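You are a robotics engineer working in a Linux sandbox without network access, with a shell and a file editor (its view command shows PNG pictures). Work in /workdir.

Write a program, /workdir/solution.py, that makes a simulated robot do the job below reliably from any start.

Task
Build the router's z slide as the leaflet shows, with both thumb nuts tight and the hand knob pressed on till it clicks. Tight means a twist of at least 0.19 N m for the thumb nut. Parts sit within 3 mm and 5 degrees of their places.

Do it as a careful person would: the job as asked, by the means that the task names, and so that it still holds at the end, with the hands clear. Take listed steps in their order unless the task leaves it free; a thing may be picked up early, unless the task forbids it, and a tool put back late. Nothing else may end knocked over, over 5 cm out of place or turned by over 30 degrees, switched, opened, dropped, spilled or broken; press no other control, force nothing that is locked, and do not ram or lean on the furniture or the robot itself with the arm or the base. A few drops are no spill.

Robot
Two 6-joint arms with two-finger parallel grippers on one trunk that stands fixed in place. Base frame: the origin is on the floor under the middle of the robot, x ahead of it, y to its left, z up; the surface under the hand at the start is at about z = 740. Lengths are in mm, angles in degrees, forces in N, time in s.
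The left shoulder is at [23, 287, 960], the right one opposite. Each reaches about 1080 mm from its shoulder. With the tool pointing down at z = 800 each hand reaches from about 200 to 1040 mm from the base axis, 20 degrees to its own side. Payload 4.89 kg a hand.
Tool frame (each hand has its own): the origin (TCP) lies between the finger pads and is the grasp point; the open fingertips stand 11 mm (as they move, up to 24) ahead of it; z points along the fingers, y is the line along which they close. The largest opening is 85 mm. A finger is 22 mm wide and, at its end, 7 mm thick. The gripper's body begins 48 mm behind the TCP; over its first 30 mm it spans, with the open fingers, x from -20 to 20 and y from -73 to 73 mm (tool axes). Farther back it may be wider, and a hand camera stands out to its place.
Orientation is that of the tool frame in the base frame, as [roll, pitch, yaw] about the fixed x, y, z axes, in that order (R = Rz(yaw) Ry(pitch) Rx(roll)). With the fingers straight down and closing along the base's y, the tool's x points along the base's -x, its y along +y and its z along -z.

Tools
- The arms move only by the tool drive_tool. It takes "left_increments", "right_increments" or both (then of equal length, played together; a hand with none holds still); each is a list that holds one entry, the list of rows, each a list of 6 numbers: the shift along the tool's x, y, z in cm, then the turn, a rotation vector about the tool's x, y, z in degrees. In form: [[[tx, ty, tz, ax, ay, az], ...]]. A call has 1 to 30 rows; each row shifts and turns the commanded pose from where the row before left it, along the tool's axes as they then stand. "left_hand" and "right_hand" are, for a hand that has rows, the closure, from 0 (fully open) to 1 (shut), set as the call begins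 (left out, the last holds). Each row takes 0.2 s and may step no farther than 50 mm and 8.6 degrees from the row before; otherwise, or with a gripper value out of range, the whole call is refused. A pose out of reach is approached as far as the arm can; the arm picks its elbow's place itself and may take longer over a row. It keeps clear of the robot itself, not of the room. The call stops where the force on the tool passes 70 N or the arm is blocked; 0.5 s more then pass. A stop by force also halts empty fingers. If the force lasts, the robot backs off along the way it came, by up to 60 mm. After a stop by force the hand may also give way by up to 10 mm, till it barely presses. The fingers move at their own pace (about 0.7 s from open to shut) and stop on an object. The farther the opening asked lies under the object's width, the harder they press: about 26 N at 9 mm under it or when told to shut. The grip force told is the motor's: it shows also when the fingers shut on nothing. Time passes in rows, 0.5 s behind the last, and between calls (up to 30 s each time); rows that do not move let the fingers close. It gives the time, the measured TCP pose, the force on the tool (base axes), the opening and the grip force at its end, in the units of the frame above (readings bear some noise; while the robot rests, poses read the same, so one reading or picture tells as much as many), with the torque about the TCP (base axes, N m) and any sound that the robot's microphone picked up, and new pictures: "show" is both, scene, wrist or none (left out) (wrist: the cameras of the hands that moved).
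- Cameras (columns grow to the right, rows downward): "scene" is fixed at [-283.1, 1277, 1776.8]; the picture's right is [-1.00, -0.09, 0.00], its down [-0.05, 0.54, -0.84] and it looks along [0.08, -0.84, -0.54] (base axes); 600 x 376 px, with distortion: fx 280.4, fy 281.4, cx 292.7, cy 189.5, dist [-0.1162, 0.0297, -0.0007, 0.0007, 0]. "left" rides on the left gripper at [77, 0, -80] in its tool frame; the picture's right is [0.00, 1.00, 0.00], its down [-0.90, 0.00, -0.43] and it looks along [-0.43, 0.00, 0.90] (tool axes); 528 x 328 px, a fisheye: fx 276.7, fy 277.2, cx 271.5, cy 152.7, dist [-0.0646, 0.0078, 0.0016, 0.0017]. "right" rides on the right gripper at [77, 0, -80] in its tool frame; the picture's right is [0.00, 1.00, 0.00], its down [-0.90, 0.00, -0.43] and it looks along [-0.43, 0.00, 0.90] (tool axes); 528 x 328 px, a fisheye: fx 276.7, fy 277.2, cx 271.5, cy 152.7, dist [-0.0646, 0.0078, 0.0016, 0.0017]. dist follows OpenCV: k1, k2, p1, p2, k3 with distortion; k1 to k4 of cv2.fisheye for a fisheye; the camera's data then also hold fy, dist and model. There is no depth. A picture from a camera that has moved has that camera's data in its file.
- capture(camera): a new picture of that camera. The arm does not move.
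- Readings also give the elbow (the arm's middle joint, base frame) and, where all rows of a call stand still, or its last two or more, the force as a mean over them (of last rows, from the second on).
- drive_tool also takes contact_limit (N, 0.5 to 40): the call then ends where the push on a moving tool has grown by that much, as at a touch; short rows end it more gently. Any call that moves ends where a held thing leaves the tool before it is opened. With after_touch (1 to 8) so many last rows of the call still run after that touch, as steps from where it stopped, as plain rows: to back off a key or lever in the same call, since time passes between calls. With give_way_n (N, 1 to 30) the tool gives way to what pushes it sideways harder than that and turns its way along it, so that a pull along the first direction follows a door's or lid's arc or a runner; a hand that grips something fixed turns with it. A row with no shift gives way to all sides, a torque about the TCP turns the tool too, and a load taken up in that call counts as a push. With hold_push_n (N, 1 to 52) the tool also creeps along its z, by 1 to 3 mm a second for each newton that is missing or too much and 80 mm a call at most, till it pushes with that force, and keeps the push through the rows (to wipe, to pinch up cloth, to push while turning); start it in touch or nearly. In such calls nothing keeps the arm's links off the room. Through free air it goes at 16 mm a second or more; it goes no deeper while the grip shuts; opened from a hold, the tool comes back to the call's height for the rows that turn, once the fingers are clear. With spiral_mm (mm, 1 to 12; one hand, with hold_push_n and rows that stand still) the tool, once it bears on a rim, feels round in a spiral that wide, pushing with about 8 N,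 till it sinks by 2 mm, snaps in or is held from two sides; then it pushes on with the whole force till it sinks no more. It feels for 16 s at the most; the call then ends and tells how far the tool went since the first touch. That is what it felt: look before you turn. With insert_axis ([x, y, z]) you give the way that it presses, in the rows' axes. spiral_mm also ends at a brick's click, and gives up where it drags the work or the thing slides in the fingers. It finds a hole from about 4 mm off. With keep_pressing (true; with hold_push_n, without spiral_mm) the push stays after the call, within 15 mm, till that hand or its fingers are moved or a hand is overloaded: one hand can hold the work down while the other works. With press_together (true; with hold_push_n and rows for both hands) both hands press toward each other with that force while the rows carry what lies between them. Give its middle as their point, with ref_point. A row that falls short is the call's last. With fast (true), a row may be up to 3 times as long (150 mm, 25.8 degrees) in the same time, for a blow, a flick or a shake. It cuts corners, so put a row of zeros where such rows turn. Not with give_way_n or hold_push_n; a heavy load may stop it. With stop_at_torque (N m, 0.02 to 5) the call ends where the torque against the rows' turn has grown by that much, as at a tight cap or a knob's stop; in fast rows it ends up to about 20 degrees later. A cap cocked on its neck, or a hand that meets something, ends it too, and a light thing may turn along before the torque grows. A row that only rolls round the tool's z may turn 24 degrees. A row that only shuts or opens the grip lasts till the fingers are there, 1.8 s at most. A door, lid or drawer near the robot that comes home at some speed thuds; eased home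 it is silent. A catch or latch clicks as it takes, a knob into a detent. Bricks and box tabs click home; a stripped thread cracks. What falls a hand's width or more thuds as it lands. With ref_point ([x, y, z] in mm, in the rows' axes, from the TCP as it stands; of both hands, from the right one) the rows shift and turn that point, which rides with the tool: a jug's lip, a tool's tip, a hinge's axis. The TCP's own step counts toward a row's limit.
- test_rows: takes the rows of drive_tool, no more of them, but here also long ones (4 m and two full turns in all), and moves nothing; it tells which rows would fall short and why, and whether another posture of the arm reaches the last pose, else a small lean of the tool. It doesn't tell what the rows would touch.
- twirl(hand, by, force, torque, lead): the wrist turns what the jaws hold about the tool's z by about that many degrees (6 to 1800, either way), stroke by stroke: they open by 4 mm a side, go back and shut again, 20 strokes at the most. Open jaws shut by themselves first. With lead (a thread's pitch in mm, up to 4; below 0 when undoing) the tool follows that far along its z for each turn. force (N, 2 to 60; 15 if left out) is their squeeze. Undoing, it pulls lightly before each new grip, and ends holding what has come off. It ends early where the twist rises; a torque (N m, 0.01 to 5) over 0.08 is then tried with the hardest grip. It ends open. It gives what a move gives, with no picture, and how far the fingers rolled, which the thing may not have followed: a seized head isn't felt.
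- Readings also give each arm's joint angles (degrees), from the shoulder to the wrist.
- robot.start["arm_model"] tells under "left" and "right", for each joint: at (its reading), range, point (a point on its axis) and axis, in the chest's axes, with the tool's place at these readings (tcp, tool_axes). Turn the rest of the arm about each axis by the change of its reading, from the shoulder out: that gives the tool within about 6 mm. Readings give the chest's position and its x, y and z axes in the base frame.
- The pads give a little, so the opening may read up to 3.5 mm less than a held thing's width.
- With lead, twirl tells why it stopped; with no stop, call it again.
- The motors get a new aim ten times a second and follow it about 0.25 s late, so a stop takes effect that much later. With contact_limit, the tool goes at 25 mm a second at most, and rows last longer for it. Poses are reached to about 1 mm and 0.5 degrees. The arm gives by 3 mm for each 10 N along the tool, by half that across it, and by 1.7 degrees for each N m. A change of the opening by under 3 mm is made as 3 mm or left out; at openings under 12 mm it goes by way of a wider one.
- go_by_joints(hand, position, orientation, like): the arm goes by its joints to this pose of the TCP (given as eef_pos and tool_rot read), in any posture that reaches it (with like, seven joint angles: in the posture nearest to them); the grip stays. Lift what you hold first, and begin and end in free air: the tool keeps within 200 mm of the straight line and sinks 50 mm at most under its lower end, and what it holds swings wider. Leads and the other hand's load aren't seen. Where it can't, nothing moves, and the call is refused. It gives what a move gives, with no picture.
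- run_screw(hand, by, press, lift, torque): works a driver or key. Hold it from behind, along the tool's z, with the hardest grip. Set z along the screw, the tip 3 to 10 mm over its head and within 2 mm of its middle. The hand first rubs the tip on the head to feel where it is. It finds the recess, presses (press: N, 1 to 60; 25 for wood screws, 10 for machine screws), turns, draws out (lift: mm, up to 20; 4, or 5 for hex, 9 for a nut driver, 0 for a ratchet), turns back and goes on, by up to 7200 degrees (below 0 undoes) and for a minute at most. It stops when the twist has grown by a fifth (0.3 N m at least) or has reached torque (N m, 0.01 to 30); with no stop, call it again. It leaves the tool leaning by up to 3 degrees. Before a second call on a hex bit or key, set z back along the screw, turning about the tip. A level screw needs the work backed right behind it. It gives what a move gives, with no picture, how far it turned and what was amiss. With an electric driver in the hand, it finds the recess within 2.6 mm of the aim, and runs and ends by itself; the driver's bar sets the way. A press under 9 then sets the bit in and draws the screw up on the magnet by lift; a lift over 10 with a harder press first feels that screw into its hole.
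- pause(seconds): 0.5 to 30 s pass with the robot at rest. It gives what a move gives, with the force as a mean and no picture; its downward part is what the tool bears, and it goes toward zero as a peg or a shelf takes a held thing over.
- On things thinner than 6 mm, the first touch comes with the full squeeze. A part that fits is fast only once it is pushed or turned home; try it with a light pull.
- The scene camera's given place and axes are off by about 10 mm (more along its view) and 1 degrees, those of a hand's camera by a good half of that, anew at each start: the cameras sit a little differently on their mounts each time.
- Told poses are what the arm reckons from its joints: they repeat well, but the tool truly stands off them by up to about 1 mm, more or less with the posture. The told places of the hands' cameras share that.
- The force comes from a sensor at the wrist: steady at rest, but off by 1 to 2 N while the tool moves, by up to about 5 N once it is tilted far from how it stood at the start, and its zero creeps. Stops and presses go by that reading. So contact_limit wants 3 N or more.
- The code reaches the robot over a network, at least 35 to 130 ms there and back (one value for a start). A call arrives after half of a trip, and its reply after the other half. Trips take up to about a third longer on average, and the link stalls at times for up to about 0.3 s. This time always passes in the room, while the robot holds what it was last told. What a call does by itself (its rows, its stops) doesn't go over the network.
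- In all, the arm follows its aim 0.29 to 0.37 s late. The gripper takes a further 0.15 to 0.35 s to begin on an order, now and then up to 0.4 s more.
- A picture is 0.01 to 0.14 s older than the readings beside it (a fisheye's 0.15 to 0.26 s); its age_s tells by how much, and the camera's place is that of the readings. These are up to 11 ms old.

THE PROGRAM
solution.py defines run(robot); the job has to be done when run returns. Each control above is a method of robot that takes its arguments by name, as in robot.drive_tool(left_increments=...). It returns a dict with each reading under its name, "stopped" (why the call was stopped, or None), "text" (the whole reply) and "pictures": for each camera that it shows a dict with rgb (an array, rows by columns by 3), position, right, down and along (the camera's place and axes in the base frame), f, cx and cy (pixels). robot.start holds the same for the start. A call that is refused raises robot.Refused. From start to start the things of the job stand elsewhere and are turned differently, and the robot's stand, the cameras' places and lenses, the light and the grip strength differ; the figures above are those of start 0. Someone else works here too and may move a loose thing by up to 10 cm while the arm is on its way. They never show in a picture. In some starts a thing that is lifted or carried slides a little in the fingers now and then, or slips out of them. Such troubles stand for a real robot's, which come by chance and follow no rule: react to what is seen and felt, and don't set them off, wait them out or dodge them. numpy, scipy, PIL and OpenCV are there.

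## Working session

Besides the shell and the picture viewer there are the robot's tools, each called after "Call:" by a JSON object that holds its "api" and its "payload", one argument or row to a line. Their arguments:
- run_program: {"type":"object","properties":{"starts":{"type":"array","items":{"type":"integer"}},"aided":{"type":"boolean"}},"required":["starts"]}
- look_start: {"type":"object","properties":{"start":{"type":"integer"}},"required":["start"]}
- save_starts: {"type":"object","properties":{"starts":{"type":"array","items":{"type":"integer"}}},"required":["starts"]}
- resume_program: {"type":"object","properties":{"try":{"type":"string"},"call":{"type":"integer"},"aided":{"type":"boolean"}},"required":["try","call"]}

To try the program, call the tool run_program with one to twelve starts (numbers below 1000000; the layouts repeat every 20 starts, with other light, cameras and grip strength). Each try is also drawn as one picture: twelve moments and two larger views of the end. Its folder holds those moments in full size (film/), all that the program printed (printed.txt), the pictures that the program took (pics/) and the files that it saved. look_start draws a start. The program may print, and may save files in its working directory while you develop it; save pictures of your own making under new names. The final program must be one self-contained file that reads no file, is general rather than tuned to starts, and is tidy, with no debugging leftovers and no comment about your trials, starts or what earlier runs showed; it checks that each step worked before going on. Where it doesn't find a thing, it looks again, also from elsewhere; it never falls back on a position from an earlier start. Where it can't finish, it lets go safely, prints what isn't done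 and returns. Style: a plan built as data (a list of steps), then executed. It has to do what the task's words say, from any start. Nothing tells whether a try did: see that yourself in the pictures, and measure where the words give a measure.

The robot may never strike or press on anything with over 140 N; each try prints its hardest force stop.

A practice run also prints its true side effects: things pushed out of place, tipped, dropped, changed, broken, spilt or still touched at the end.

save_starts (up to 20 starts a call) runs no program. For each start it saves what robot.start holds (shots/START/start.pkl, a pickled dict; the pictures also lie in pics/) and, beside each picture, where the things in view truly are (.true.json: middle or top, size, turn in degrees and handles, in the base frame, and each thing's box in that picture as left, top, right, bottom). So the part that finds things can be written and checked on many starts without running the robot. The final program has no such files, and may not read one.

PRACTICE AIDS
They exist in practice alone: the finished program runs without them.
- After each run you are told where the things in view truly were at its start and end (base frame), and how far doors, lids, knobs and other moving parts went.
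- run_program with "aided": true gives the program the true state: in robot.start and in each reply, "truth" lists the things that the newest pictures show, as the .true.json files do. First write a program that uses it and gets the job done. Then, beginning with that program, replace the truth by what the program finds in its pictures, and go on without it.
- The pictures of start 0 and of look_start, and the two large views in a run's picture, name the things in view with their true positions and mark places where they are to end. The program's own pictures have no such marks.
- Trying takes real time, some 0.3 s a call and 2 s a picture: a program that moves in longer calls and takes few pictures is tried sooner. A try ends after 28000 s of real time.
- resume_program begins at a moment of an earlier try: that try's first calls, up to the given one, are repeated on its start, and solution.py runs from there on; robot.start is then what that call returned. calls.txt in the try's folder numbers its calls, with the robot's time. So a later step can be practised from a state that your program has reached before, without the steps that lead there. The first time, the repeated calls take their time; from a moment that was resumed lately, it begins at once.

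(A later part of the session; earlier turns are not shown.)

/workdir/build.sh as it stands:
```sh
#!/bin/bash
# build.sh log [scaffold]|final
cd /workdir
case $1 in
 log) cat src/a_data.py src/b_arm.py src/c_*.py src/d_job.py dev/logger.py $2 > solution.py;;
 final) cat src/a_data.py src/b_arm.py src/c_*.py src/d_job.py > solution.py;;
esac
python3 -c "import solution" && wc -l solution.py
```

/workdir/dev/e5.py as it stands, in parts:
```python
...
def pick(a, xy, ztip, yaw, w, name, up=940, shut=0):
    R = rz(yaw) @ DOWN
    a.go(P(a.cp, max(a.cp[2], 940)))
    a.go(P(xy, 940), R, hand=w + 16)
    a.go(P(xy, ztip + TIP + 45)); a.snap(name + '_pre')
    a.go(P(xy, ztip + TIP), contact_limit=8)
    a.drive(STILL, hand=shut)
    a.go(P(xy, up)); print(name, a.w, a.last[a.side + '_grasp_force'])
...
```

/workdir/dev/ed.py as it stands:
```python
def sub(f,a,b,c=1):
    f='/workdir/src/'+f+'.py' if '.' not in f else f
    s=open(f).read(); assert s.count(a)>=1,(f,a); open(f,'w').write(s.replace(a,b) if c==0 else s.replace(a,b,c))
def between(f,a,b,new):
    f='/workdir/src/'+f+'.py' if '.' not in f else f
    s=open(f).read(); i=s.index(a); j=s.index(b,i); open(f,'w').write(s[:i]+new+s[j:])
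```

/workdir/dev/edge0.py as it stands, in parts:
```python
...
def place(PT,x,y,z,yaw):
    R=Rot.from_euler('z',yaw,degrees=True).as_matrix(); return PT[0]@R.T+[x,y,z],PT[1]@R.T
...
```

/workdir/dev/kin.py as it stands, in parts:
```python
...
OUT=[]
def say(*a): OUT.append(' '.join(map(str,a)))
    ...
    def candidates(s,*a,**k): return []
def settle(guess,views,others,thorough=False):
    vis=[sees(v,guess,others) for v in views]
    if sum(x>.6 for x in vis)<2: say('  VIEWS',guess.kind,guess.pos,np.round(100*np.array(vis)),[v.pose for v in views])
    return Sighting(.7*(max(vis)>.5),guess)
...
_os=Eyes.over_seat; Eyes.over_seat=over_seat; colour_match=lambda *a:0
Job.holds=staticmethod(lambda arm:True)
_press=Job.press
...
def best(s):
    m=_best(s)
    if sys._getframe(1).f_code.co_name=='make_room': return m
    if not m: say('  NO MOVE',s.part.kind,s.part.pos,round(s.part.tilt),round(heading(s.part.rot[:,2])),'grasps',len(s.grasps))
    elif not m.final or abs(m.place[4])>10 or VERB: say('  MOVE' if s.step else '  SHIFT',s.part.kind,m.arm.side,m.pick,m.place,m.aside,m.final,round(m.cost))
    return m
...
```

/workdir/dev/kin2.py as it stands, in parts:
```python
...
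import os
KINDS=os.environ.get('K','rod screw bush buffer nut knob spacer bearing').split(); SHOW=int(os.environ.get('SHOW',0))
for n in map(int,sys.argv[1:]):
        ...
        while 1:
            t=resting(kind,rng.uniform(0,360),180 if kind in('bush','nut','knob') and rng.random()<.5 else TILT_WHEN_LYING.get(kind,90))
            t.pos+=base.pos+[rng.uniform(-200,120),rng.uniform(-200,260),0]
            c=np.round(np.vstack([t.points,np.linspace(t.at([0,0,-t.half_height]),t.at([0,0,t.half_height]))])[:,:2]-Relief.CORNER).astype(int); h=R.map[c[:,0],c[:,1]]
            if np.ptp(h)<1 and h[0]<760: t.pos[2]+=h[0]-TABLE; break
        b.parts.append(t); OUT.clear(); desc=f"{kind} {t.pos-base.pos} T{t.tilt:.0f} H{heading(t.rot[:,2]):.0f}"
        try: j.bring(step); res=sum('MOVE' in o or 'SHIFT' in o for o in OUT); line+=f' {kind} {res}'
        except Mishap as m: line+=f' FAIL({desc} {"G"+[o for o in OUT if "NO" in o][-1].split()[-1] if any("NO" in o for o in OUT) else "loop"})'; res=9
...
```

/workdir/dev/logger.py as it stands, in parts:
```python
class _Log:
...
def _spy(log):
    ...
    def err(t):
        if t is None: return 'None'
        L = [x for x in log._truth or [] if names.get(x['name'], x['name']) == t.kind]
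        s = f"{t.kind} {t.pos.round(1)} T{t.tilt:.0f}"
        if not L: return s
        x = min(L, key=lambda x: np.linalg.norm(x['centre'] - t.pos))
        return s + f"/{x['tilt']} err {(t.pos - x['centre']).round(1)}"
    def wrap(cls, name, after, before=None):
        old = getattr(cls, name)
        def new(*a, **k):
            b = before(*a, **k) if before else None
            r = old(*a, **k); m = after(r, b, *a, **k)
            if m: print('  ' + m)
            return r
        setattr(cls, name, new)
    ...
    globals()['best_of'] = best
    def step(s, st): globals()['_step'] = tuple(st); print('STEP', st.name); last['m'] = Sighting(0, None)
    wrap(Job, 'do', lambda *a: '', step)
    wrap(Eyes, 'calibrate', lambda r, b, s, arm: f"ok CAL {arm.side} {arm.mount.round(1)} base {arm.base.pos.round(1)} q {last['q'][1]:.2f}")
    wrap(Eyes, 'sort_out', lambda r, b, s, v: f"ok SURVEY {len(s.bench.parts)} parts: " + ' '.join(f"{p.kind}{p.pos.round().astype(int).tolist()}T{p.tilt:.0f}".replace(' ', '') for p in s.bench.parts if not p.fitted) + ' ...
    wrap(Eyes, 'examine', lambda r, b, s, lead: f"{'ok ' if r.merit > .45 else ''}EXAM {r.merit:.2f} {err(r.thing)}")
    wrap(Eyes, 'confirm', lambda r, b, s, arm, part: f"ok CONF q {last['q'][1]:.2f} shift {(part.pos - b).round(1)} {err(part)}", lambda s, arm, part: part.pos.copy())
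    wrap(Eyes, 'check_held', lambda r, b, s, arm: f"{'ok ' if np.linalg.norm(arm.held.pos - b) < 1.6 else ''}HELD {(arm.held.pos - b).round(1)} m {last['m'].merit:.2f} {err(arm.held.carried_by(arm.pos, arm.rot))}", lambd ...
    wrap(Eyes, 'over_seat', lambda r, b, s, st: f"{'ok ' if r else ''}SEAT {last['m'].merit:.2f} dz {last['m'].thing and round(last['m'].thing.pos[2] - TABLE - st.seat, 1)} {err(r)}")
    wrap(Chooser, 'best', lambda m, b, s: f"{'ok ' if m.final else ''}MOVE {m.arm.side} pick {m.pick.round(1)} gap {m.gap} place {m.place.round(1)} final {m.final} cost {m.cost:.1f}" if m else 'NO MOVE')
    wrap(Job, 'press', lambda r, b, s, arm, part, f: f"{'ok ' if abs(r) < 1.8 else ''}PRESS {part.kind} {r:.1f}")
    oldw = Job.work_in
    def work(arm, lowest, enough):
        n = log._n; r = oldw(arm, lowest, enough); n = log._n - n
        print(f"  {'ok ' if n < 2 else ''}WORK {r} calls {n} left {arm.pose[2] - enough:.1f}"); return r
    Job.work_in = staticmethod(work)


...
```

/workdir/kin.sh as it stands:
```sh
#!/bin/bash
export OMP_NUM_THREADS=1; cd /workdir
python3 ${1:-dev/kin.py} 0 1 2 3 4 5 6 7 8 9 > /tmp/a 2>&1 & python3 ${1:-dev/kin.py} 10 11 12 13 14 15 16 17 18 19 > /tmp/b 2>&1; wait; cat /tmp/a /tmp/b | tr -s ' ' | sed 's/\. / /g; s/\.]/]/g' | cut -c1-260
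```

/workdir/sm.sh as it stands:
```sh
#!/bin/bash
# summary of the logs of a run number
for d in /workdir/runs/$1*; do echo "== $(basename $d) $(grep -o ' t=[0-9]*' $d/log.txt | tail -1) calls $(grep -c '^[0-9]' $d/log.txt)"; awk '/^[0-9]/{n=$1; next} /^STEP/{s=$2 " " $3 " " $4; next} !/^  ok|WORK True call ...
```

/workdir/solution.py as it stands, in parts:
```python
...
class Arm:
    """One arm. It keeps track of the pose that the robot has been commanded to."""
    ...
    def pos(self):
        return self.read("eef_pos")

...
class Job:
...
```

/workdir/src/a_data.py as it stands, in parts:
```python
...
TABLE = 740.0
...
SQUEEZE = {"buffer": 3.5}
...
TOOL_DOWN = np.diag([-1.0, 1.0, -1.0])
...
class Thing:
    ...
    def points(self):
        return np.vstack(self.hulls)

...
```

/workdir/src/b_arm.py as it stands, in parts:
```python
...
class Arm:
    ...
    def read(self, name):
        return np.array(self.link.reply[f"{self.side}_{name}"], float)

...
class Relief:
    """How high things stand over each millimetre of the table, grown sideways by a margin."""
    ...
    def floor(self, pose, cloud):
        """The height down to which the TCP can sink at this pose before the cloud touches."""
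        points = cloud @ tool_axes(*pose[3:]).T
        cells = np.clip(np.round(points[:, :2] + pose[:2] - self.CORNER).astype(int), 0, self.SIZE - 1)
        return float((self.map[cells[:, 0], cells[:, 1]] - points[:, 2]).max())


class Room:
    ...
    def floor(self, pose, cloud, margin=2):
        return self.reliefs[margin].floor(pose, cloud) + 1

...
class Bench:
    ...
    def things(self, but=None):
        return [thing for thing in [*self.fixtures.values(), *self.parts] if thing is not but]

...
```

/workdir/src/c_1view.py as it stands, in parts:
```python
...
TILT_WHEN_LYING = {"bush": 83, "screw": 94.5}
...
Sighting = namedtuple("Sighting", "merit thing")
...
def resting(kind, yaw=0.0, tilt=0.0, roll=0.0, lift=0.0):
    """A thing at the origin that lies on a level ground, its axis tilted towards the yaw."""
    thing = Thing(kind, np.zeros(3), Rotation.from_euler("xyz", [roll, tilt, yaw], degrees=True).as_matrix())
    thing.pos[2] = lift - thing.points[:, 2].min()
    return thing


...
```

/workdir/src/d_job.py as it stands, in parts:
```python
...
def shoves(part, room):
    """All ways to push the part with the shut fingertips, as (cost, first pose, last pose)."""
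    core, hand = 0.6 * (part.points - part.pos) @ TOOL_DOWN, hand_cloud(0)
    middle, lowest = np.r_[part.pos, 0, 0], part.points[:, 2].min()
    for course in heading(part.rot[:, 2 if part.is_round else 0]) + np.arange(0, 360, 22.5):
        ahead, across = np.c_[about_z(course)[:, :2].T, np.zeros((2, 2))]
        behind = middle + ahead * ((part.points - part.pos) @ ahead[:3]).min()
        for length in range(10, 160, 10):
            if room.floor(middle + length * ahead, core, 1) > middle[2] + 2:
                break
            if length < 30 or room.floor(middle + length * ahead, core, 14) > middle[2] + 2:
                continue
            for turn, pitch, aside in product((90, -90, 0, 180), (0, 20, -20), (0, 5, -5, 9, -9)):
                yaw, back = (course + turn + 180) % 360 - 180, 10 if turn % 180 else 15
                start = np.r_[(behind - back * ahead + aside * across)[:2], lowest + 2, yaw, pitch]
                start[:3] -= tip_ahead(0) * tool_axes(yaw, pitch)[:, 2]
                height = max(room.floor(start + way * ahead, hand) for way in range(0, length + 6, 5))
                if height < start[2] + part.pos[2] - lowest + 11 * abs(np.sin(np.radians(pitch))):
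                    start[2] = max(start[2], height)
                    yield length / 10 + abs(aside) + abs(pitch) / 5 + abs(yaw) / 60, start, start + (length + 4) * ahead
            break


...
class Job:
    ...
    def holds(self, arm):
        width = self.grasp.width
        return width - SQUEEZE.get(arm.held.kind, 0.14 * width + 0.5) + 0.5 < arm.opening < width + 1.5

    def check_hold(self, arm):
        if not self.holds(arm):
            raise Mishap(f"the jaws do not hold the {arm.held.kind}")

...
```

```bash
cd /workdir && PYTHONPATH=dev python3 - <<'E'
from ed import *
f='d_job'
between(f,'        width = self.grasp.width\n','    def check_hold','''        kind, width = arm.held.kind, self.grasp.width
        return (width - SQUEEZE[kind] + 0.5 if kind in SQUEEZE else 0.86 * width) < arm.opening < width + 1.5

''')
sub(f,'''                yaw, back = (course + turn + 180) % 360 - 180, 10 if turn % 180 else 15
                start = np.r_[(behind - back * ahead + aside * across)[:2], lowest + 2, yaw, pitch]''','''                yaw = (course + turn + 180) % 360 - 180
                start = np.r_[(behind - 16 * ahead + aside * across)[:2], lowest + 2, yaw, pitch]''')
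sub(f,'range(0, length + 6, 5))','range(0, length + 11, 5))')
sub(f,'start + (length + 4) * ahead','start + (length + 8) * ahead')
sub('dev/kin.py','m.pick,m.place,m.aside','m.grasp.pose,m.place,m.grasp.aside')
sub('dev/kin.py','Job.holds=staticmethod(lambda arm:True)','''Job.holds=lambda s,arm:True
_shove=Job.shove
def shove(s,part):
    n=s.robot.n; s.ends=[]; mv=Arm.move
    def move(a,*p,**k):
        if k.get('contact_limit')==8: d=p[0]-a.pose; part.pos=part.pos+d[:3]*(1-8/np.linalg.norm(d)); say('  SHOVE',part.kind,a.pose,d[:2])
        return mv(a,*p,**k)
    Arm.move=move
    try: _shove(s,part)
    finally: Arm.move=mv
    if s.robot.n==n: say('  CANNOT PUSH')
    else: part.pos[2]+=Relief(s.bench.things(but=part),0).floor(np.r_[part.pos,0,0],.6*(part.points-part.pos)@TOOL_DOWN)-part.pos[2]+.4*(part.pos[2]-part.points[:,2].min())
Job.shove=shove''')
sub('dev/kin.py','def settle(guess,views,others,thorough=False):','def settle(guess,views,others,thorough=False):\n    return Sighting(.7,guess)')
sub('dev/logger.py','pick {m.pick.round(1)} gap {m.gap}','pick {m.grasp.pose.round().astype(int)} a {m.grasp.aside} w {m.grasp.width}')
sub('dev/logger.py','{m.place.round(1)} final {m.final} cost {m.cost:.1f}','{m.place.round().astype(int)} cost {m.cost:.0f}')
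sub('dev/logger.py','''    wrap(Job, 'press',''','''    wrap(Job, 'shove', lambda r, b, s, part: f"SHOVE {part.kind} calls {log._n - b}", lambda s, part: log._n)
    wrap(Job, 'press',''')
sub('dev/logger.py','''def step(s, st): globals()['_step'] = tuple(st); print('STEP', st.name); last['m'] = Sighting(0, None)''','''def step(s, st): globals()['_step'] = tuple(st); print('STEP', st.name)''')
sub('dev/logger.py','''TABLE - st.seat, 1)} {err(r)}")''','''TABLE - st.seat, 1)} {err(r)}", lambda *a: last.update(m=Sighting(0, None)))''')
s=open('dev/kin2.py').read()
s=s.replace("""            t=resting(kind,rng.uniform(0,360),180 if kind in('bush','nut','knob') and rng.random()<.5 else TILT_WHEN_LYING.get(kind,90))
""","""            t=resting(kind,rng.uniform(0,360),180 if kind in('bush','nut','knob','bridge') and rng.random()<.5 else 0 if kind in('carriage','bridge') else TILT_WHEN_LYING.get(kind,90))
            if kind in('carriage','bridge') and t.tilt<90: t=resting(kind,rng.uniform(0,360),0,90)
""").replace("""            if np.ptp(h)<1 and h[0]<760: t.pos[2]+=h[0]-TABLE; break
""","""            if np.ptp(h)<1 and h[0]<760 and (not WALL or Relief(b.things(),6).floor(np.r_[t.pos,0,0],.6*(t.points-t.pos)@TOOL_DOWN)>t.pos[2]+h[0]-TABLE+2): t.pos[2]+=h[0]-TABLE; break
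""").replace("'rod screw bush buffer nut knob spacer bearing').split();","'rod screw bush buffer nut knob spacer bearing carriage bridge').split(); WALL=int(os.environ.get('WALL',0));").replace("res=sum('MOVE' in o or 'SHIFT' in o for o in OUT); line+=f' {kind} {res}'","res=sum(' MOVE' in o[:7] or 'SHIFT' in o for o in OUT); line+=f' {kind[:4]} {res}'+'p'*sum('SHOVE' in o for o in OUT)")
open('dev/kin2.py','w').write(s)
E
time ./kin.sh dev/kin2.py
```

```text
0: rod 1 scre 1 bush 3 buff 2 nut 3 knob 3 spac 3 bear 3 carr 3 brid 3
1: rod 1 scre 1 bush 2 buff 2 nut 3 knob 3 spac 3 bear 3 carr 3 brid 3
2: rod 1 scre 1 bush 2 buff 3 nut 3 knob 2 spac 2 bear 2 carr 3 brid 3
3: rod 1 scre 1 bush 2 buff 3 nut 3 knob 2 spac 2 bear 2 carr 3 brid 3
4: rod 1 scre 2 bush 3 buff 2 nut 3 knob 3 spac 3 bear 2 carr 3 brid 3
5: rod 1 scre 1 bush 3 buff 2 nut 3 knob 3 spac 3 bear 2 carr 3 brid 3
6: rod 1 scre 1 bush 3 buff 2 nut 2 knob 3 spac 3 bear 2 carr 3 brid 4
7: rod 1 scre 1 bush 3 buff 2 nut 2 knob 2 spac 2 bear 2 carr 3 brid 3
8: rod 1 scre 1 bush 3 buff 3 nut 3 knob 2 spac 3 bear 2 carr 3 brid 3
9: rod 1 scre 1 bush 3 buff 2 nut 3 knob 4 spac 2 bear 2 carr 3 brid 3
10: rod 1 scre 1 bush 3 buff 3 nut 3 knob 3 FAIL(spacer [82 -5 8] T90 H-66 GPUSH) bear 2 carr 3 brid 3
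11: rod 1 scre 1 bush 3 buff 2 nut 3 knob 3 spac 2 bear 2 carr 3 brid 3
12: rod 1 scre 2 bush 2 buff 2 nut 3 knob 3 spac 2 bear 2 carr 3 brid 3
13: rod 1 scre 1 bush 3 buff 2 nut 3 knob 3 spac 3 bear 2 carr 3 brid 3
14: rod 1 scre 1 bush 3 buff 2 nut 2 knob 3 spac 3 bear 2 carr 3 brid 3
15: rod 1 scre 2 bush 2 buff 2 nut 3 knob 3 spac 2 bear 2 carr 3 brid 3
16: rod 1 scre 1 bush 2 buff 2 nut 2 knob 3 spac 2 bear 2 carr 3 brid 3
17: rod 1 scre 2 bush 2 buff 3 nut 3 knob 2 spac 2 bear 2 carr 3 brid 3
18: rod 1 scre 1 bush 3 buff 2 nut 3 knob 2 spac 2 bear 2 carr 3 brid 3
19: rod 1 scre 1 bush 2 buff 2 nut 2 knob 3 spac 2 bear 2 carr 3 brid 3
real	9m29.001s
user	17m44.622s
sys	0m43.460s
```

```bash
cd /workdir && ./build.sh log && (./kin.sh > /tmp/kin.out 2>&1 &)
```

```text
1849 solution.py
```

Call:
{"api": "run_program", "payload": {
  "starts": [0,1,5,8,10,11],
  "aided": true
}}

```text
start 0: the program ran to its end; ended at 1844 s after 663 calls; force stops 0; side effects: none; picture: runs/021_start0/film.png
truly, at the start (base frame, mm): ball bearing middle [783.0, -206.0, 755.0], turned -83.0 degrees; guide rod middle [845.0, 270.0, 809.0], turned -90.0 degrees; rubber buffer middle [881.0, 42.0, 745.0], turned -39.0 degrees; flanged bush middle [991.0, -247.0, 757.0], turned -39.0 degrees; ball bearing middle [827.0, -178.0, 752.0], turned -86.0 degrees; guide rod middle [845.0, 160.0, 809.0], turned -90.0 degrees; rubber buffer middle [792.0, -262.0, 753.0], turned 91.0 degrees; flanged bush middle [691.0, -72.0, 757.0], turned 165.0 degrees; carriage middle [716.0, 241.0, 754.0], turned 9.0 degrees; lead screw middle [845.0, 215.0, 816.0], turned -90.0 degrees; top bridge middle [653.0, 48.0, 747.0], turned 11.0 degrees; spacer middle [685.0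, -126.0, 745.0], turned -65.0 degrees; thumb nut middle [660.0, -209.0, 748.0], turned -152.0 degrees; thumb nut middle [627.0, -21.0, 748.0], turned 125.0 degrees; hand knob middle [870.0, -14.0, 750.0], turned -6.0 degrees
truly, at the end (base frame, mm): ball bearing middle [795.0, 0.0, 878.0], turned -148.0 degrees; guide rod middle [795.0, 34.0, 817.0], turned -146.0 degrees; rubber buffer middle [795.0, -35.0, 779.0], turned -82.0 degrees; flanged bush middle [795.0, 34.0, 803.0], turned 32.0 degrees; guide rod middle [795.0, -34.0, 817.0], turned -154.0 degrees; flanged bush middle [795.0, -34.0, 803.0], turned 74.0 degrees; carriage middle [795.0, -1.0, 798.0], turned 90.0 degrees; lead screw middle [795.0, 0.0, 837.0], turned -90.0 degrees; top bridge middle [794.0, 0.0, 873.0], turned 90.0 degrees; spacer middle [795.0, 0.0, 887.0], turned -65.0 degrees; thumb nut middle [795.0, 62.0, 887.0], turned 175.0 degrees; thumb nut middle [795.0, -62.0, 887.0], turned 93.0 degrees; hand knob middle [795.0, 0.0, 902.0], turned -66.0 degrees; flat box right lid wing middle [668.0, 664.0, 741.0], turned to 0.0 degrees (shut 90.0, open 0.0)
truly, parts that move: flat box right lid wing turns from 90 (shut) to 0 (open) degrees: 0 at the start, 0 to 0 on the way, 0 at the end; flat box lid flap turns from 90 (shut) to 0 (open) degrees: 0 at the start, 0 to 0 on the way, 0 at the end

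start 1: the program ran to its end; ended at 2232 s after 857 calls; force stops 0; side effects: none; picture: runs/021_start1/film.png
truly, at the start (base frame, mm): ball bearing middle [589.0, -178.0, 752.0], turned -77.0 degrees; guide rod middle [645.0, 270.0, 809.0], turned -90.0 degrees; rubber buffer middle [442.0, -275.0, 745.0], turned -133.0 degrees; flanged bush middle [673.0, -57.0, 757.0], turned 175.0 degrees; ball bearing middle [640.0, -160.0, 760.0], turned -90.0 degrees; guide rod middle [645.0, 160.0, 809.0], turned -90.0 degrees; rubber buffer middle [498.0, -13.0, 745.0], turned -92.0 degrees; flanged bush middle [407.0, -333.0, 757.0], turned -105.0 degrees; carriage middle [549.0, 251.0, 754.0], turned 166.0 degrees; lead screw middle [645.0, 215.0, 816.0], turned -90.0 degrees; top bridge middle [474.0, 140.0, 747.0], turned -160.0 degrees; spacer middle [387.0, -17.0, 745.0], turned -16.0 degrees; thumb nut middle [565.0, -109.0, 748.0], turned -131.0 degrees; thumb nut middle [535.0, -267.0, 748.0], turned 133.0 degrees; hand knob middle [349.0, 43.0, 750.0], turned 117.0 degrees; slide leaflet middle [859.0, -8.0, 873.0], turned -80.0 degrees
truly, at the end (base frame, mm): ball bearing middle [595.0, 0.0, 878.0], turned -75.0 degrees; guide rod middle [595.0, 34.0, 817.0], turned -157.0 degrees; flanged bush middle [595.0, -34.0, 803.0], turned -140.0 degrees; guide rod middle [595.0, -34.0, 817.0], turned -157.0 degrees; flanged bush middle [595.0, 34.0, 803.0], turned 180.0 degrees; carriage middle [595.0, 0.0, 798.0], turned 90.0 degrees; lead screw middle [595.0, 0.0, 837.0], turned -90.0 degrees; top bridge middle [595.0, 0.0, 873.0], turned -90.0 degrees; spacer middle [595.0, 0.0, 887.0], turned -16.0 degrees; thumb nut middle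 [595.0, -62.0, 887.0], turned -48.0 degrees; thumb nut middle [595.0, 62.0, 887.0], turned 101.0 degrees; hand knob middle [595.0, 0.0, 902.0], turned -67.0 degrees; flat box lid flap middle [570.0, 570.0, 741.0], turned to 0.0 degrees (shut 90.0, open 0.0); flat box right lid wing middle [468.0, 664.0, 741.0], turned to 0.0 degrees (shut 90.0, open 0.0); flat box lid middle [570.0, 667.0, 741.0], turned to 0.0 degrees (shut 90.0, open 0.0); motor terminal middle [570.0, -749.0, 761.0], turned -90.0 degrees
truly, parts that move: flat box lid flap turns from 90 (shut) to 0 (open) degrees: 0 at the start, 0 to 0 on the way, 0 at the end; flat box lid turns from 90 (shut) to 0 (open) degrees: 0 at the start, 0 to 0 on the way, 0 at the end; flat box right lid wing turns from 90 (shut) to 0 (open) degrees: 0 at the start, 0 to 0 on the way, 0 at the end; flat box left lid wing turns from 90 (shut) to 0 (open) degrees: 0 at the start, 0 to 0 on the way, 0 at the end; flat box back wall turns from 90 (shut) to 0 (open) degrees: -0 at the start, -0 to -0 on the way, -0 at the end; flat box right back ear turns from 90 (shut) to 0 (open) degrees: 0 at the start, 0 to 0 on the way, 0 at the end

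start 5: the program ran to its end; ended at 3817 s after 1802 calls; force stops 0; side effects: none; picture: runs/021_start5/film.png
truly, at the start (base frame, mm): ball bearing middle [730.0, -160.0, 760.0], turned -90.0 degrees; guide rod middle [795.0, 270.0, 809.0], turned -90.0 degrees; rubber buffer middle [885.0, -75.0, 745.0], turned 5.0 degrees; flanged bush middle [632.0, -165.0, 750.0], turned -108.0 degrees; ball bearing middle [778.0, -192.0, 752.0], turned -99.0 degrees; guide rod middle [795.0, 160.0, 809.0], turned -90.0 degrees; rubber buffer middle [706.0, -345.0, 745.0], turned 102.0 degrees; flanged bush middle [838.0, -75.0, 757.0], turned -135.0 degrees; carriage middle [597.0, 193.0, 754.0], turned -82.0 degrees; lead screw middle [795.0, 215.0, 816.0], turned -90.0 degrees; top bridge middle [616.0, 22.0, 747.0], turned 179.0 degrees; spacer middle [613.0, -132.0, 745.0], turned 70.0 degrees; thumb nut middle [674.0, 112.0, 748.0], turned 11.0 degrees; thumb nut middle [539.0, -72.0, 748.0], turned -86.0 degrees; hand knob middle [709.0, 176.0, 750.0], turned -32.0 degrees
truly, at the end (base frame, mm): guide rod middle [746.0, 35.0, 817.0], turned -146.0 degrees; rubber buffer middle [745.0, -34.0, 779.0], turned 78.0 degrees; flanged bush middle [746.0, -34.0, 804.0], turned -94.0 degrees; ball bearing middle [778.0, -192.0, 752.0], turned -99.0 degrees; flanged bush middle [746.0, 34.0, 804.0], turned -129.0 degrees; carriage middle [746.0, 0.0, 798.0], turned -90.0 degrees; lead screw middle [746.0, 1.0, 837.0], turned -79.0 degrees; top bridge middle [565.0, 51.0, 814.0], turned 180.0 degrees; spacer middle [613.0, -132.0, 745.0], turned 70.0 degrees; thumb nut middle [674.0, 112.0, 748.0], turned 11.0 degrees; thumb nut middle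 [539.0, -72.0, 748.0], turned -86.0 degrees; hand knob middle [709.0, 176.0, 750.0], turned -32.0 degrees; flat box right lid wing middle [618.0, 664.0, 741.0], turned to 0.0 degrees (shut 90.0, open 0.0); flat box lid flap middle [720.0, 570.0, 741.0], turned to 0.0 degrees (shut 90.0, open 0.0)
truly, parts that move: flat box right lid wing turns from 90 (shut) to 0 (open) degrees: 0 at the start, 0 to 0 on the way, 0 at the end; flat box lid flap turns from 90 (shut) to 0 (open) degrees: 0 at the start, 0 to 0 on the way, 0 at the end; flat box right back ear turns from 90 (shut) to 0 (open) degrees: 0 at the start, 0 to 0 on the way, 0 at the end; flat box lid turns from 90 (shut) to 0 (open) degrees: 0 at the start, 0 to 0 on the way, 0 at the end; flat box left lid wing turns from 90 (shut) to 0 (open) degrees: 0 at the start, 0 to 0 on the way, 0 at the end; flat box left back ear turns from 90 (shut) to 0 (open) degrees: 0 at the start, 0 to 0 on the way, 0 at the end; flat box back wall turns from 90 (shut) to 0 (open) degrees: -0 at the start, -0 to -0 on the way, -0 at the end

start 8: the program ran to its end; ended at 1914 s after 680 calls; force stops 0; side effects: none; picture: runs/021_start8/film.png
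truly, at the start (base frame, mm): ball bearing middle [741.0, -196.0, 752.0], turned -86.0 degrees; guide rod middle [795.0, 270.0, 809.0], turned -90.0 degrees; rubber buffer middle [562.0, -242.0, 745.0], turned 68.0 degrees; flanged bush middle [605.0, -241.0, 757.0], turned 103.0 degrees; ball bearing middle [790.0, -160.0, 760.0], turned -90.0 degrees; guide rod middle [795.0, 160.0, 809.0], turned -90.0 degrees; rubber buffer middle [623.0, -175.0, 745.0], turned 159.0 degrees; flanged bush middle [891.0, -143.0, 757.0], turned -93.0 degrees; carriage middle [622.0, 89.0, 754.0], turned 0.0 degrees; lead screw middle [795.0, 215.0, 816.0], turned -90.0 degrees; top bridge middle [658.0, 222.0, 747.0], turned 156.0 degrees; spacer middle [632.0, -136.0, 745.0], turned 34.0 degrees; thumb nut middle [816.0, 12.0, 748.0], turned 158.0 degrees; thumb nut middle [545.0, 22.0, 748.0], turned 87.0 degrees; hand knob middle [653.0, -43.0, 750.0], turned -7.0 degrees
truly, at the end (base frame, mm): ball bearing middle [745.0, 0.0, 878.0], turned -89.0 degrees; guide rod middle [745.0, 34.0, 817.0], turned -157.0 degrees; flanged bush middle [745.0, 34.0, 803.0], turned 21.0 degrees; guide rod middle [745.0, -34.0, 817.0], turned -166.0 degrees; flanged bush middle [745.0, -34.0, 803.0], turned 176.0 degrees; carriage middle [745.0, 0.0, 798.0], turned -90.0 degrees; lead screw middle [745.0, 0.0, 837.0], turned -90.0 degrees; top bridge middle [745.0, -1.0, 873.0], turned 90.0 degrees; spacer middle [745.0, 0.0, 887.0], turned 34.0 degrees; thumb nut middle [745.0, 62.0, 887.0], turned 126.0 degrees; thumb nut middle [745.0, -62.0, 887.0], turned 61.0 degrees; hand knob middle [745.0, 0.0, 902.0], turned -8.0 degrees; flat box right lid wing middle [618.0, 664.0, 741.0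], turned to 0.0 degrees (shut 90.0, open 0.0); flat box lid flap middle [720.0, 570.0, 741.0], turned to 0.0 degrees (shut 90.0, open 0.0)
truly, parts that move: flat box right lid wing turns from 90 (shut) to 0 (open) degrees: 0 at the start, 0 to 0 on the way, 0 at the end; flat box lid flap turns from 90 (shut) to 0 (open) degrees: 0 at the start, 0 to 0 on the way, 0 at the end; flat box right back ear turns from 90 (shut) to 0 (open) degrees: 0 at the start, 0 to 0 on the way, 0 at the end; flat box lid turns from 90 (shut) to 0 (open) degrees: 0 at the start, 0 to 0 on the way, 0 at the end

start 10: the program ran to its end; ended at 1816 s after 612 calls; force stops 0; side effects: none; picture: runs/021_start10/film.png
truly, at the start (base frame, mm): ball bearing middle [856.0, -105.0, 752.0], turned -101.0 degrees; guide rod middle [895.0, 370.0, 809.0], turned -90.0 degrees; rubber buffer middle [713.0, -226.0, 745.0], turned -61.0 degrees; flanged bush middle [756.0, -167.0, 757.0], turned 114.0 degrees; guide rod middle [895.0, 260.0, 809.0], turned -90.0 degrees; rubber buffer middle [950.0, -169.0, 745.0], turned -91.0 degrees; flanged bush middle [754.0, -37.0, 757.0], turned -132.0 degrees; carriage middle [737.0, 158.0, 754.0], turned 81.0 degrees; lead screw middle [895.0, 315.0, 816.0], turned -90.0 degrees; top bridge middle [702.0, 338.0, 747.0], turned -57.0 degrees; spacer middle [669.0, -121.0, 745.0], turned -155.0 degrees; thumb nut middle [930.0, 3.0, 748.0], turned -5.0 degrees; thumb nut middle [644.0, 57.0, 748.0], turned -131.0 degrees; hand knob middle [825.0, -242.0, 750.0], turned -98.0 degrees
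truly, at the end (base frame, mm): ball bearing middle [845.0, 99.0, 878.0], turned -86.0 degrees; guide rod middle [845.0, 134.0, 817.0], turned -157.0 degrees; flanged bush middle [845.0, 133.0, 803.0], turned -179.0 degrees; guide rod middle [845.0, 65.0, 817.0], turned -169.0 degrees; rubber buffer middle [845.0, 65.0, 779.0], turned -14.0 degrees; flanged bush middle [845.0, 65.0, 803.0], turned 146.0 degrees; carriage middle [845.0, 99.0, 798.0], turned 91.0 degrees; lead screw middle [845.0, 99.0, 837.0], turned -75.0 degrees; top bridge middle [845.0, 99.0, 873.0], turned -90.0 degrees; spacer middle [845.0, 99.0, 887.0], turned -154.0 degrees; thumb nut middle [845.0, 162.0, 887.0], turned -60.0 degrees; thumb nut middle [845.0, 38.0, 887.0], turned -166.0 degrees; hand knob middle [845.0, 99.0, 902.0], turned -97.0 degrees
truly, parts that move: flat box lid flap turns from 90 (shut) to 0 (open) degrees: 0 at the start, 0 to 0 on the way, 0 at the end; flat box left lid wing turns from 90 (shut) to 0 (open) degrees: 0 at the start, 0 to 0 on the way, 0 at the end; flat box lid turns from 90 (shut) to 0 (open) degrees: 0 at the start, 0 to 0 on the way, 0 at the end; flat box right lid wing turns from 90 (shut) to 0 (open) degrees: 0 at the start, 0 to 0 on the way, 0 at the end

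start 11: the program ran to its end; ended at 1596 s after 562 calls; force stops 0; side effects: none; picture: runs/021_start11/film.png
truly, at the start (base frame, mm): ball bearing middle [740.0, -127.0, 752.0], turned -90.0 degrees; guide rod middle [795.0, 320.0, 809.0], turned -90.0 degrees; rubber buffer middle [836.0, -10.0, 745.0], turned 58.0 degrees; flanged bush middle [642.0, -175.0, 757.0], turned -119.0 degrees; ball bearing middle [788.0, -126.0, 756.0], turned -93.0 degrees; guide rod middle [795.0, 210.0, 809.0], turned -90.0 degrees; rubber buffer middle [617.0, -32.0, 745.0], turned 96.0 degrees; flanged bush middle [679.0, -36.0, 757.0], turned 65.0 degrees; carriage middle [644.0, 67.0, 754.0], turned -51.0 degrees; lead screw middle [795.0, 265.0, 816.0], turned -90.0 degrees; top bridge middle [638.0, 242.0, 747.0], turned -42.0 degrees; spacer middle [534.0, -67.0, 745.0], turned -50.0 degrees; thumb nut middle [672.0, -279.0, 748.0], turned -106.0 degrees; thumb nut middle [607.0, -107.0, 748.0], turned 51.0 degrees; hand knob middle [935.0, -257.0, 750.0], turned -12.0 degrees
truly, at the end (base frame, mm): guide rod middle [745.0, 84.0, 817.0], turned -157.0 degrees; flanged bush middle [745.0, 84.0, 803.0], turned 167.0 degrees; ball bearing middle [745.0, 49.0, 878.0], turned -91.0 degrees; guide rod middle [745.0, 16.0, 817.0], turned -169.0 degrees; flanged bush middle [745.0, 16.0, 803.0], turned -3.0 degrees; carriage middle [745.0, 49.0, 798.0], turned -90.0 degrees; lead screw middle [745.0, 50.0, 837.0], turned -90.0 degrees; top bridge middle [744.0, 49.0, 873.0], turned -90.0 degrees; spacer middle [745.0, 50.0, 887.0], turned -48.0 degrees; thumb nut middle [745.0, 112.0, 887.0], turned -141.0 degrees; thumb nut middle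 [745.0, -12.0, 887.0], turned 14.0 degrees; hand knob middle [745.0, 50.0, 902.0], turned -12.0 degrees; flat box right lid wing middle [618.0, 714.0, 741.0], turned to 0.0 degrees (shut 90.0, open 0.0); flat box lid flap middle [720.0, 620.0, 741.0], turned to 0.0 degrees (shut 90.0, open 0.0)
truly, parts that move: flat box right lid wing turns from 90 (shut) to 0 (open) degrees: 0 at the start, 0 to 0 on the way, 0 at the end; flat box lid flap turns from 90 (shut) to 0 (open) degrees: 0 at the start, 0 to 0 on the way, 0 at the end
```

```bash
cd /workdir; cat /tmp/kin.out | tail -30; ./sm.sh 021 170 30
```

```text
 SHIFT nut right [ 565 -109 768 -90 0] [ 435 -130 768 0 0] 0 False 14
== 2 [695 0] 474 calls 94 s
== 3 [795 50] 496 calls 109 s
 MOVE nut right [ 794 -280 768 -75 0] [605 160 768 0 0] 0 False 9
== 4 [645 150] 478 calls 121 s
== 5 [745 0] 471 calls 81 s
== 6 [595 100] 476 calls 83 s
== 7 [695 100] 480 calls 72 s
== 8 [745 0] 489 calls 81 s
 SHIFT nut left [816 12 768 0 0] [545 -90 768 0 0] 0 False 8
== 9 [745 100] 501 calls 69 s
 MOVE nut right [ 712 -225 768 82 0] [585 200 768 0 0] 0 False 9
== 10 [845 100] 512 calls 86 s
 SHIFT nut right [924 1 771 22 16] [639 230 770 0 16] 0 False 13
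 MOVE bearing right [ 856 -105 776 0 16] [845 100 797 45 16] 7 True 23
 MOVE buffer right [ 947 -169 768 0 16] [845 63 802 82 16] 4 True 25
 MOVE knob right [ 819 -243 771 8 16] [839 99 924 8 16] 0 True 10
== 11 [745 50] 480 calls 171 s
== 12 [595 0] 469 calls 100 s
== 13 [745 0] 487 calls 112 s
 SHIFT nut right [670 -40 768 0 0] [545 -40 768 0 0] 0 False 8
== 14 [695 100] 485 calls 123 s
== 15 [745 100] 519 calls 92 s
 SHIFT nut left [816 164 771 0 -24] [ 555 -200 770 0 -24] 0 False 15
 SHIFT nut right [751 -16 771 90 16] [ 623 -170 770 0 16] 4 False 18
== 16 [695 0] 462 calls 70 s
== 17 [695 50] 472 calls 84 s
== 18 [795 0] 479 calls 64 s
 MOVE spacer right [1003 -296 769 0 16] [788 0 911 0 16] 0 True 17
== 19 [745 50] 475 calls 71 s
== 021_start0  t=1843 calls 663
198 [second buffer ] second buffer: the jaws do not hold the buffer
210 SEAT 0.00 dz None None
239 EXAM 0.17 buffer [1075. -401.2 745. ] T0/0 err [ 254. -137.2 -8. ]
380 [lead screw ] EXAM 0.40 screw [844.8 213.1 816. ] T0/0 err [-0.2 -1.9 -0. ]
457 [upper bearing ] upper bearing: stopped in row 3 (right hand): the held thing left the tool
466 SEAT 0.00 dz None None
663 [hand knob ] The z slide is built.
== 021_start1  t=2232 calls 857
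43 MOVE right pick [ 565 -118 770 90 24] a 0 w 26.0 place [ 424 -130 770 0 24] cost 17
52 MOVE right pick [ 565 -109 768 -90 0] a 0 w 26.0 place [ 433 -130 768 0 0] cost 14
174 [first buffer ] EXAM 0.00 buffer [498.1 -12.9 745. ] T0/0 err [ 2.1 -70.9 -0. ]
192 first buffer: stopped in row 1 (right hand): the held thing left the tool
208 SEAT 0.00 dz None None
282 [second buffer ] HELD [-2.8 0.1 1.7] m 0.41 buffer [596. 31.8 895.7] T2/1 err [ 1. -1.2 -2.3]
308 [carriage ] carriage: stopped in row 13 (left hand): the held thing left the tool
319 SEAT 0.00 dz None None
359 HELD [-0.7 -0.9 4.9] m 0.57 carriage [591.9 -0.7 901.1] T0/0 err [-2.1 -0.7 0.1]
447 [lead screw ] EXAM 0.41 screw [643.1 214.4 816. ] T0/0 err [-1.9 -0.6 -0. ]
557 [first thumb nut] first thumb nut: stopped in row 16 (right hand): the held thing left the tool
565 SEAT 0.00 dz None None
596 MOVE right pick [ 511 -127 767 0 36] a 4 w 26.0 place [ 452 -135 763 -15 -54] cost 25
622 MOVE right pick [ 417 -126 765 165 -52] a 0 w 26.0 place [ 422 -130 764 0 38] cost 17
768 [hand knob ] hand knob: stopped in row 21 (left hand): the held thing left the tool
776 SEAT 0.14 dz 8.9 None
808 MOVE left pick [ 510 -20 767 -140 -60] a 0 w 38.0 place [425 0 767 0 30] cost 16
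857 The z slide is built.
== 021_start10  t=1815 calls 612
45 MOVE right pick [924 0 770 15 16] a 0 w 26.0 place [678 100 770 0 16] cost 13
51 MOVE right pick [924 0 770 22 16] a 0 w 26.0 place [638 230 770 0 16] cost 13
293 [first bush ] HELD [-2.5 -0.6 2.4] m 0.53 bush [843.8 61.8 906.5] T2/0 err [-0.2 -2.2 -0.5]
354 [lead screw ] EXAM 0.42 screw [894.5 313.3 816. ] T0/0 err [-0.5 -1.7 0. ]
612 [hand knob ] The z slide is built.
== 021_start11  t=1595 calls 562
266 [first bush ] HELD [ 2.1 -0.3 -1.4] m 0.62 bush [743.2 18.2 910.5] T2/0 err [-0.8 2.2 1.5]
324 [lead screw ] EXAM 0.40 screw [794.2 264.3 816. ] T0/0 err [-0.8 -0.7 -0. ]
562 [hand knob ] The z slide is built.
== 021_start5  t=3816 calls 1802
169 [first buffer ] HELD [ 1.2 -0.2 -3.2] m 0.39 buffer [744.8 -36.1 900.5] T8/1 err [-0.2 -1.1 1.5]
200 [second buffer ] HELD [ 2.4 -0.1 -1.5] m 0.38 buffer [744. 35.6 898.5] T3/1 err [-0. 1.6 1.5]
205 WORK True calls 4 left -5.2
260 [first bush ] first bush: stopped in row 8 (right hand): the held thing left the tool
272 SEAT 0.00 dz None None
306 MOVE right pick [854 -71 770 50 0] a 0 w 35.0 place [554 160 770 -90 0] cost 10
334 MOVE right pick [ 646 -193 764 -63 -56] a 0 w 22.0 place [604 260 790 0 27] cost 15
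364 MOVE left pick [529 147 767 6 36] a 0 w 22.0 place [557 160 784 0 -47] cost 17
371 first bush: stopped in row 12 (left hand): the held thing left the tool
383 SEAT 0.00 dz None None
410 EXAM 0.00 bush [550.2 151. 757.5] T0/83 err [-6.8 69. 7.5]
432 HELD [-2.7 -0.8 0.8] m 0.55 bush [742.3 -38.9 907.8] T0/1 err [-0.7 -1.9 -0.2]
462 [second bush ] EXAM 0.23 bush [791.6 214.8 791.5] T0/0 err [ 46.6 248.8 -11.5]
471 EXAM 0.00 bush [548. 166.5 749.8] T83/83 err [-9. 84.5 -0.2]
505 MOVE left pick [559 49 764 -86 -56] a 0 w 22.0 place [544 160 790 0 27] cost 16
570 [lead screw ] HELD [-4. -1.2 18.1] m 0.40 screw [748.8 -3.1 886.9] T4/4 err [-1.2 -1.1 -1.1]
578 WORK False calls 7 left 5.5
604 [top bridge ] MOVE left pick [587 21 766 -3 36] a 20 w 40 place [582 50 847 0 -54] cost 20
627 EXAM 0.27 bridge [563.7 49.2 815.2] T90/90 err [-1.3 -1.8 1.2]
645 MISSING 1
662 MISSING 1
670 EXAM 0.01 bridge [1022.1 379.8 814. ] T90/90 err [457.1 328.8 0. ]
688 MISSING 1
701 EXAM 0.18 bridge [1025.3 -397.9 760. ] T90/90 err [ 460.3 -448.9 -54. ]
718 MISSING 1
718 top bridge: no bridge was found that a hand can take
725 SEAT 0.10 dz 39.2 None
742 MISSING 1
752 EXAM 0.04 bridge [1106.4 -137.1 814. ] T90/90 err [ 541.4 -188.1 -0. ]
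762 EXAM 0.00 bridge [1014.8 418.5 814. ] T90/90 err [449.8 367.5 0. ]
== 021_start8  t=1914 calls 680
43 MOVE left pick [ 818 12 769 -165 8] a 0 w 26.0 place [540 30 769 0 8] cost 13
51 MOVE left pick [814 12 768 0 0] a 0 w 26.0 place [543 -90 768 0 0] cost 8
188 [first buffer ] first buffer: the jaws do not hold the buffer
200 SEAT 0.00 dz None None
265 [second buffer ] second buffer: the jaws do not hold the buffer
277 SEAT 0.00 dz None None
348 [carriage ] HELD [-2.1 -1.4 1.9] m 0.66 carriage [742. -2.7 904.3] T0/0 err [-1. -0.7 -1.7]
517 [upper bearing ] HELD [ 1.6 0.4 -2. ] m 0.58 bearing [741.7 -0.3 924.5] T1/1 err [-1.3 -0.3 0.5]
552 [first thumb nut] HELD [-3. -0.1 2.2] m 0.65 nut [746.2 -62.8 911.7] T1/0 err [ 1.2 -0.8 -2.3]
676 [hand knob ] PRESS knob -2.5
680 The z slide is built.
```

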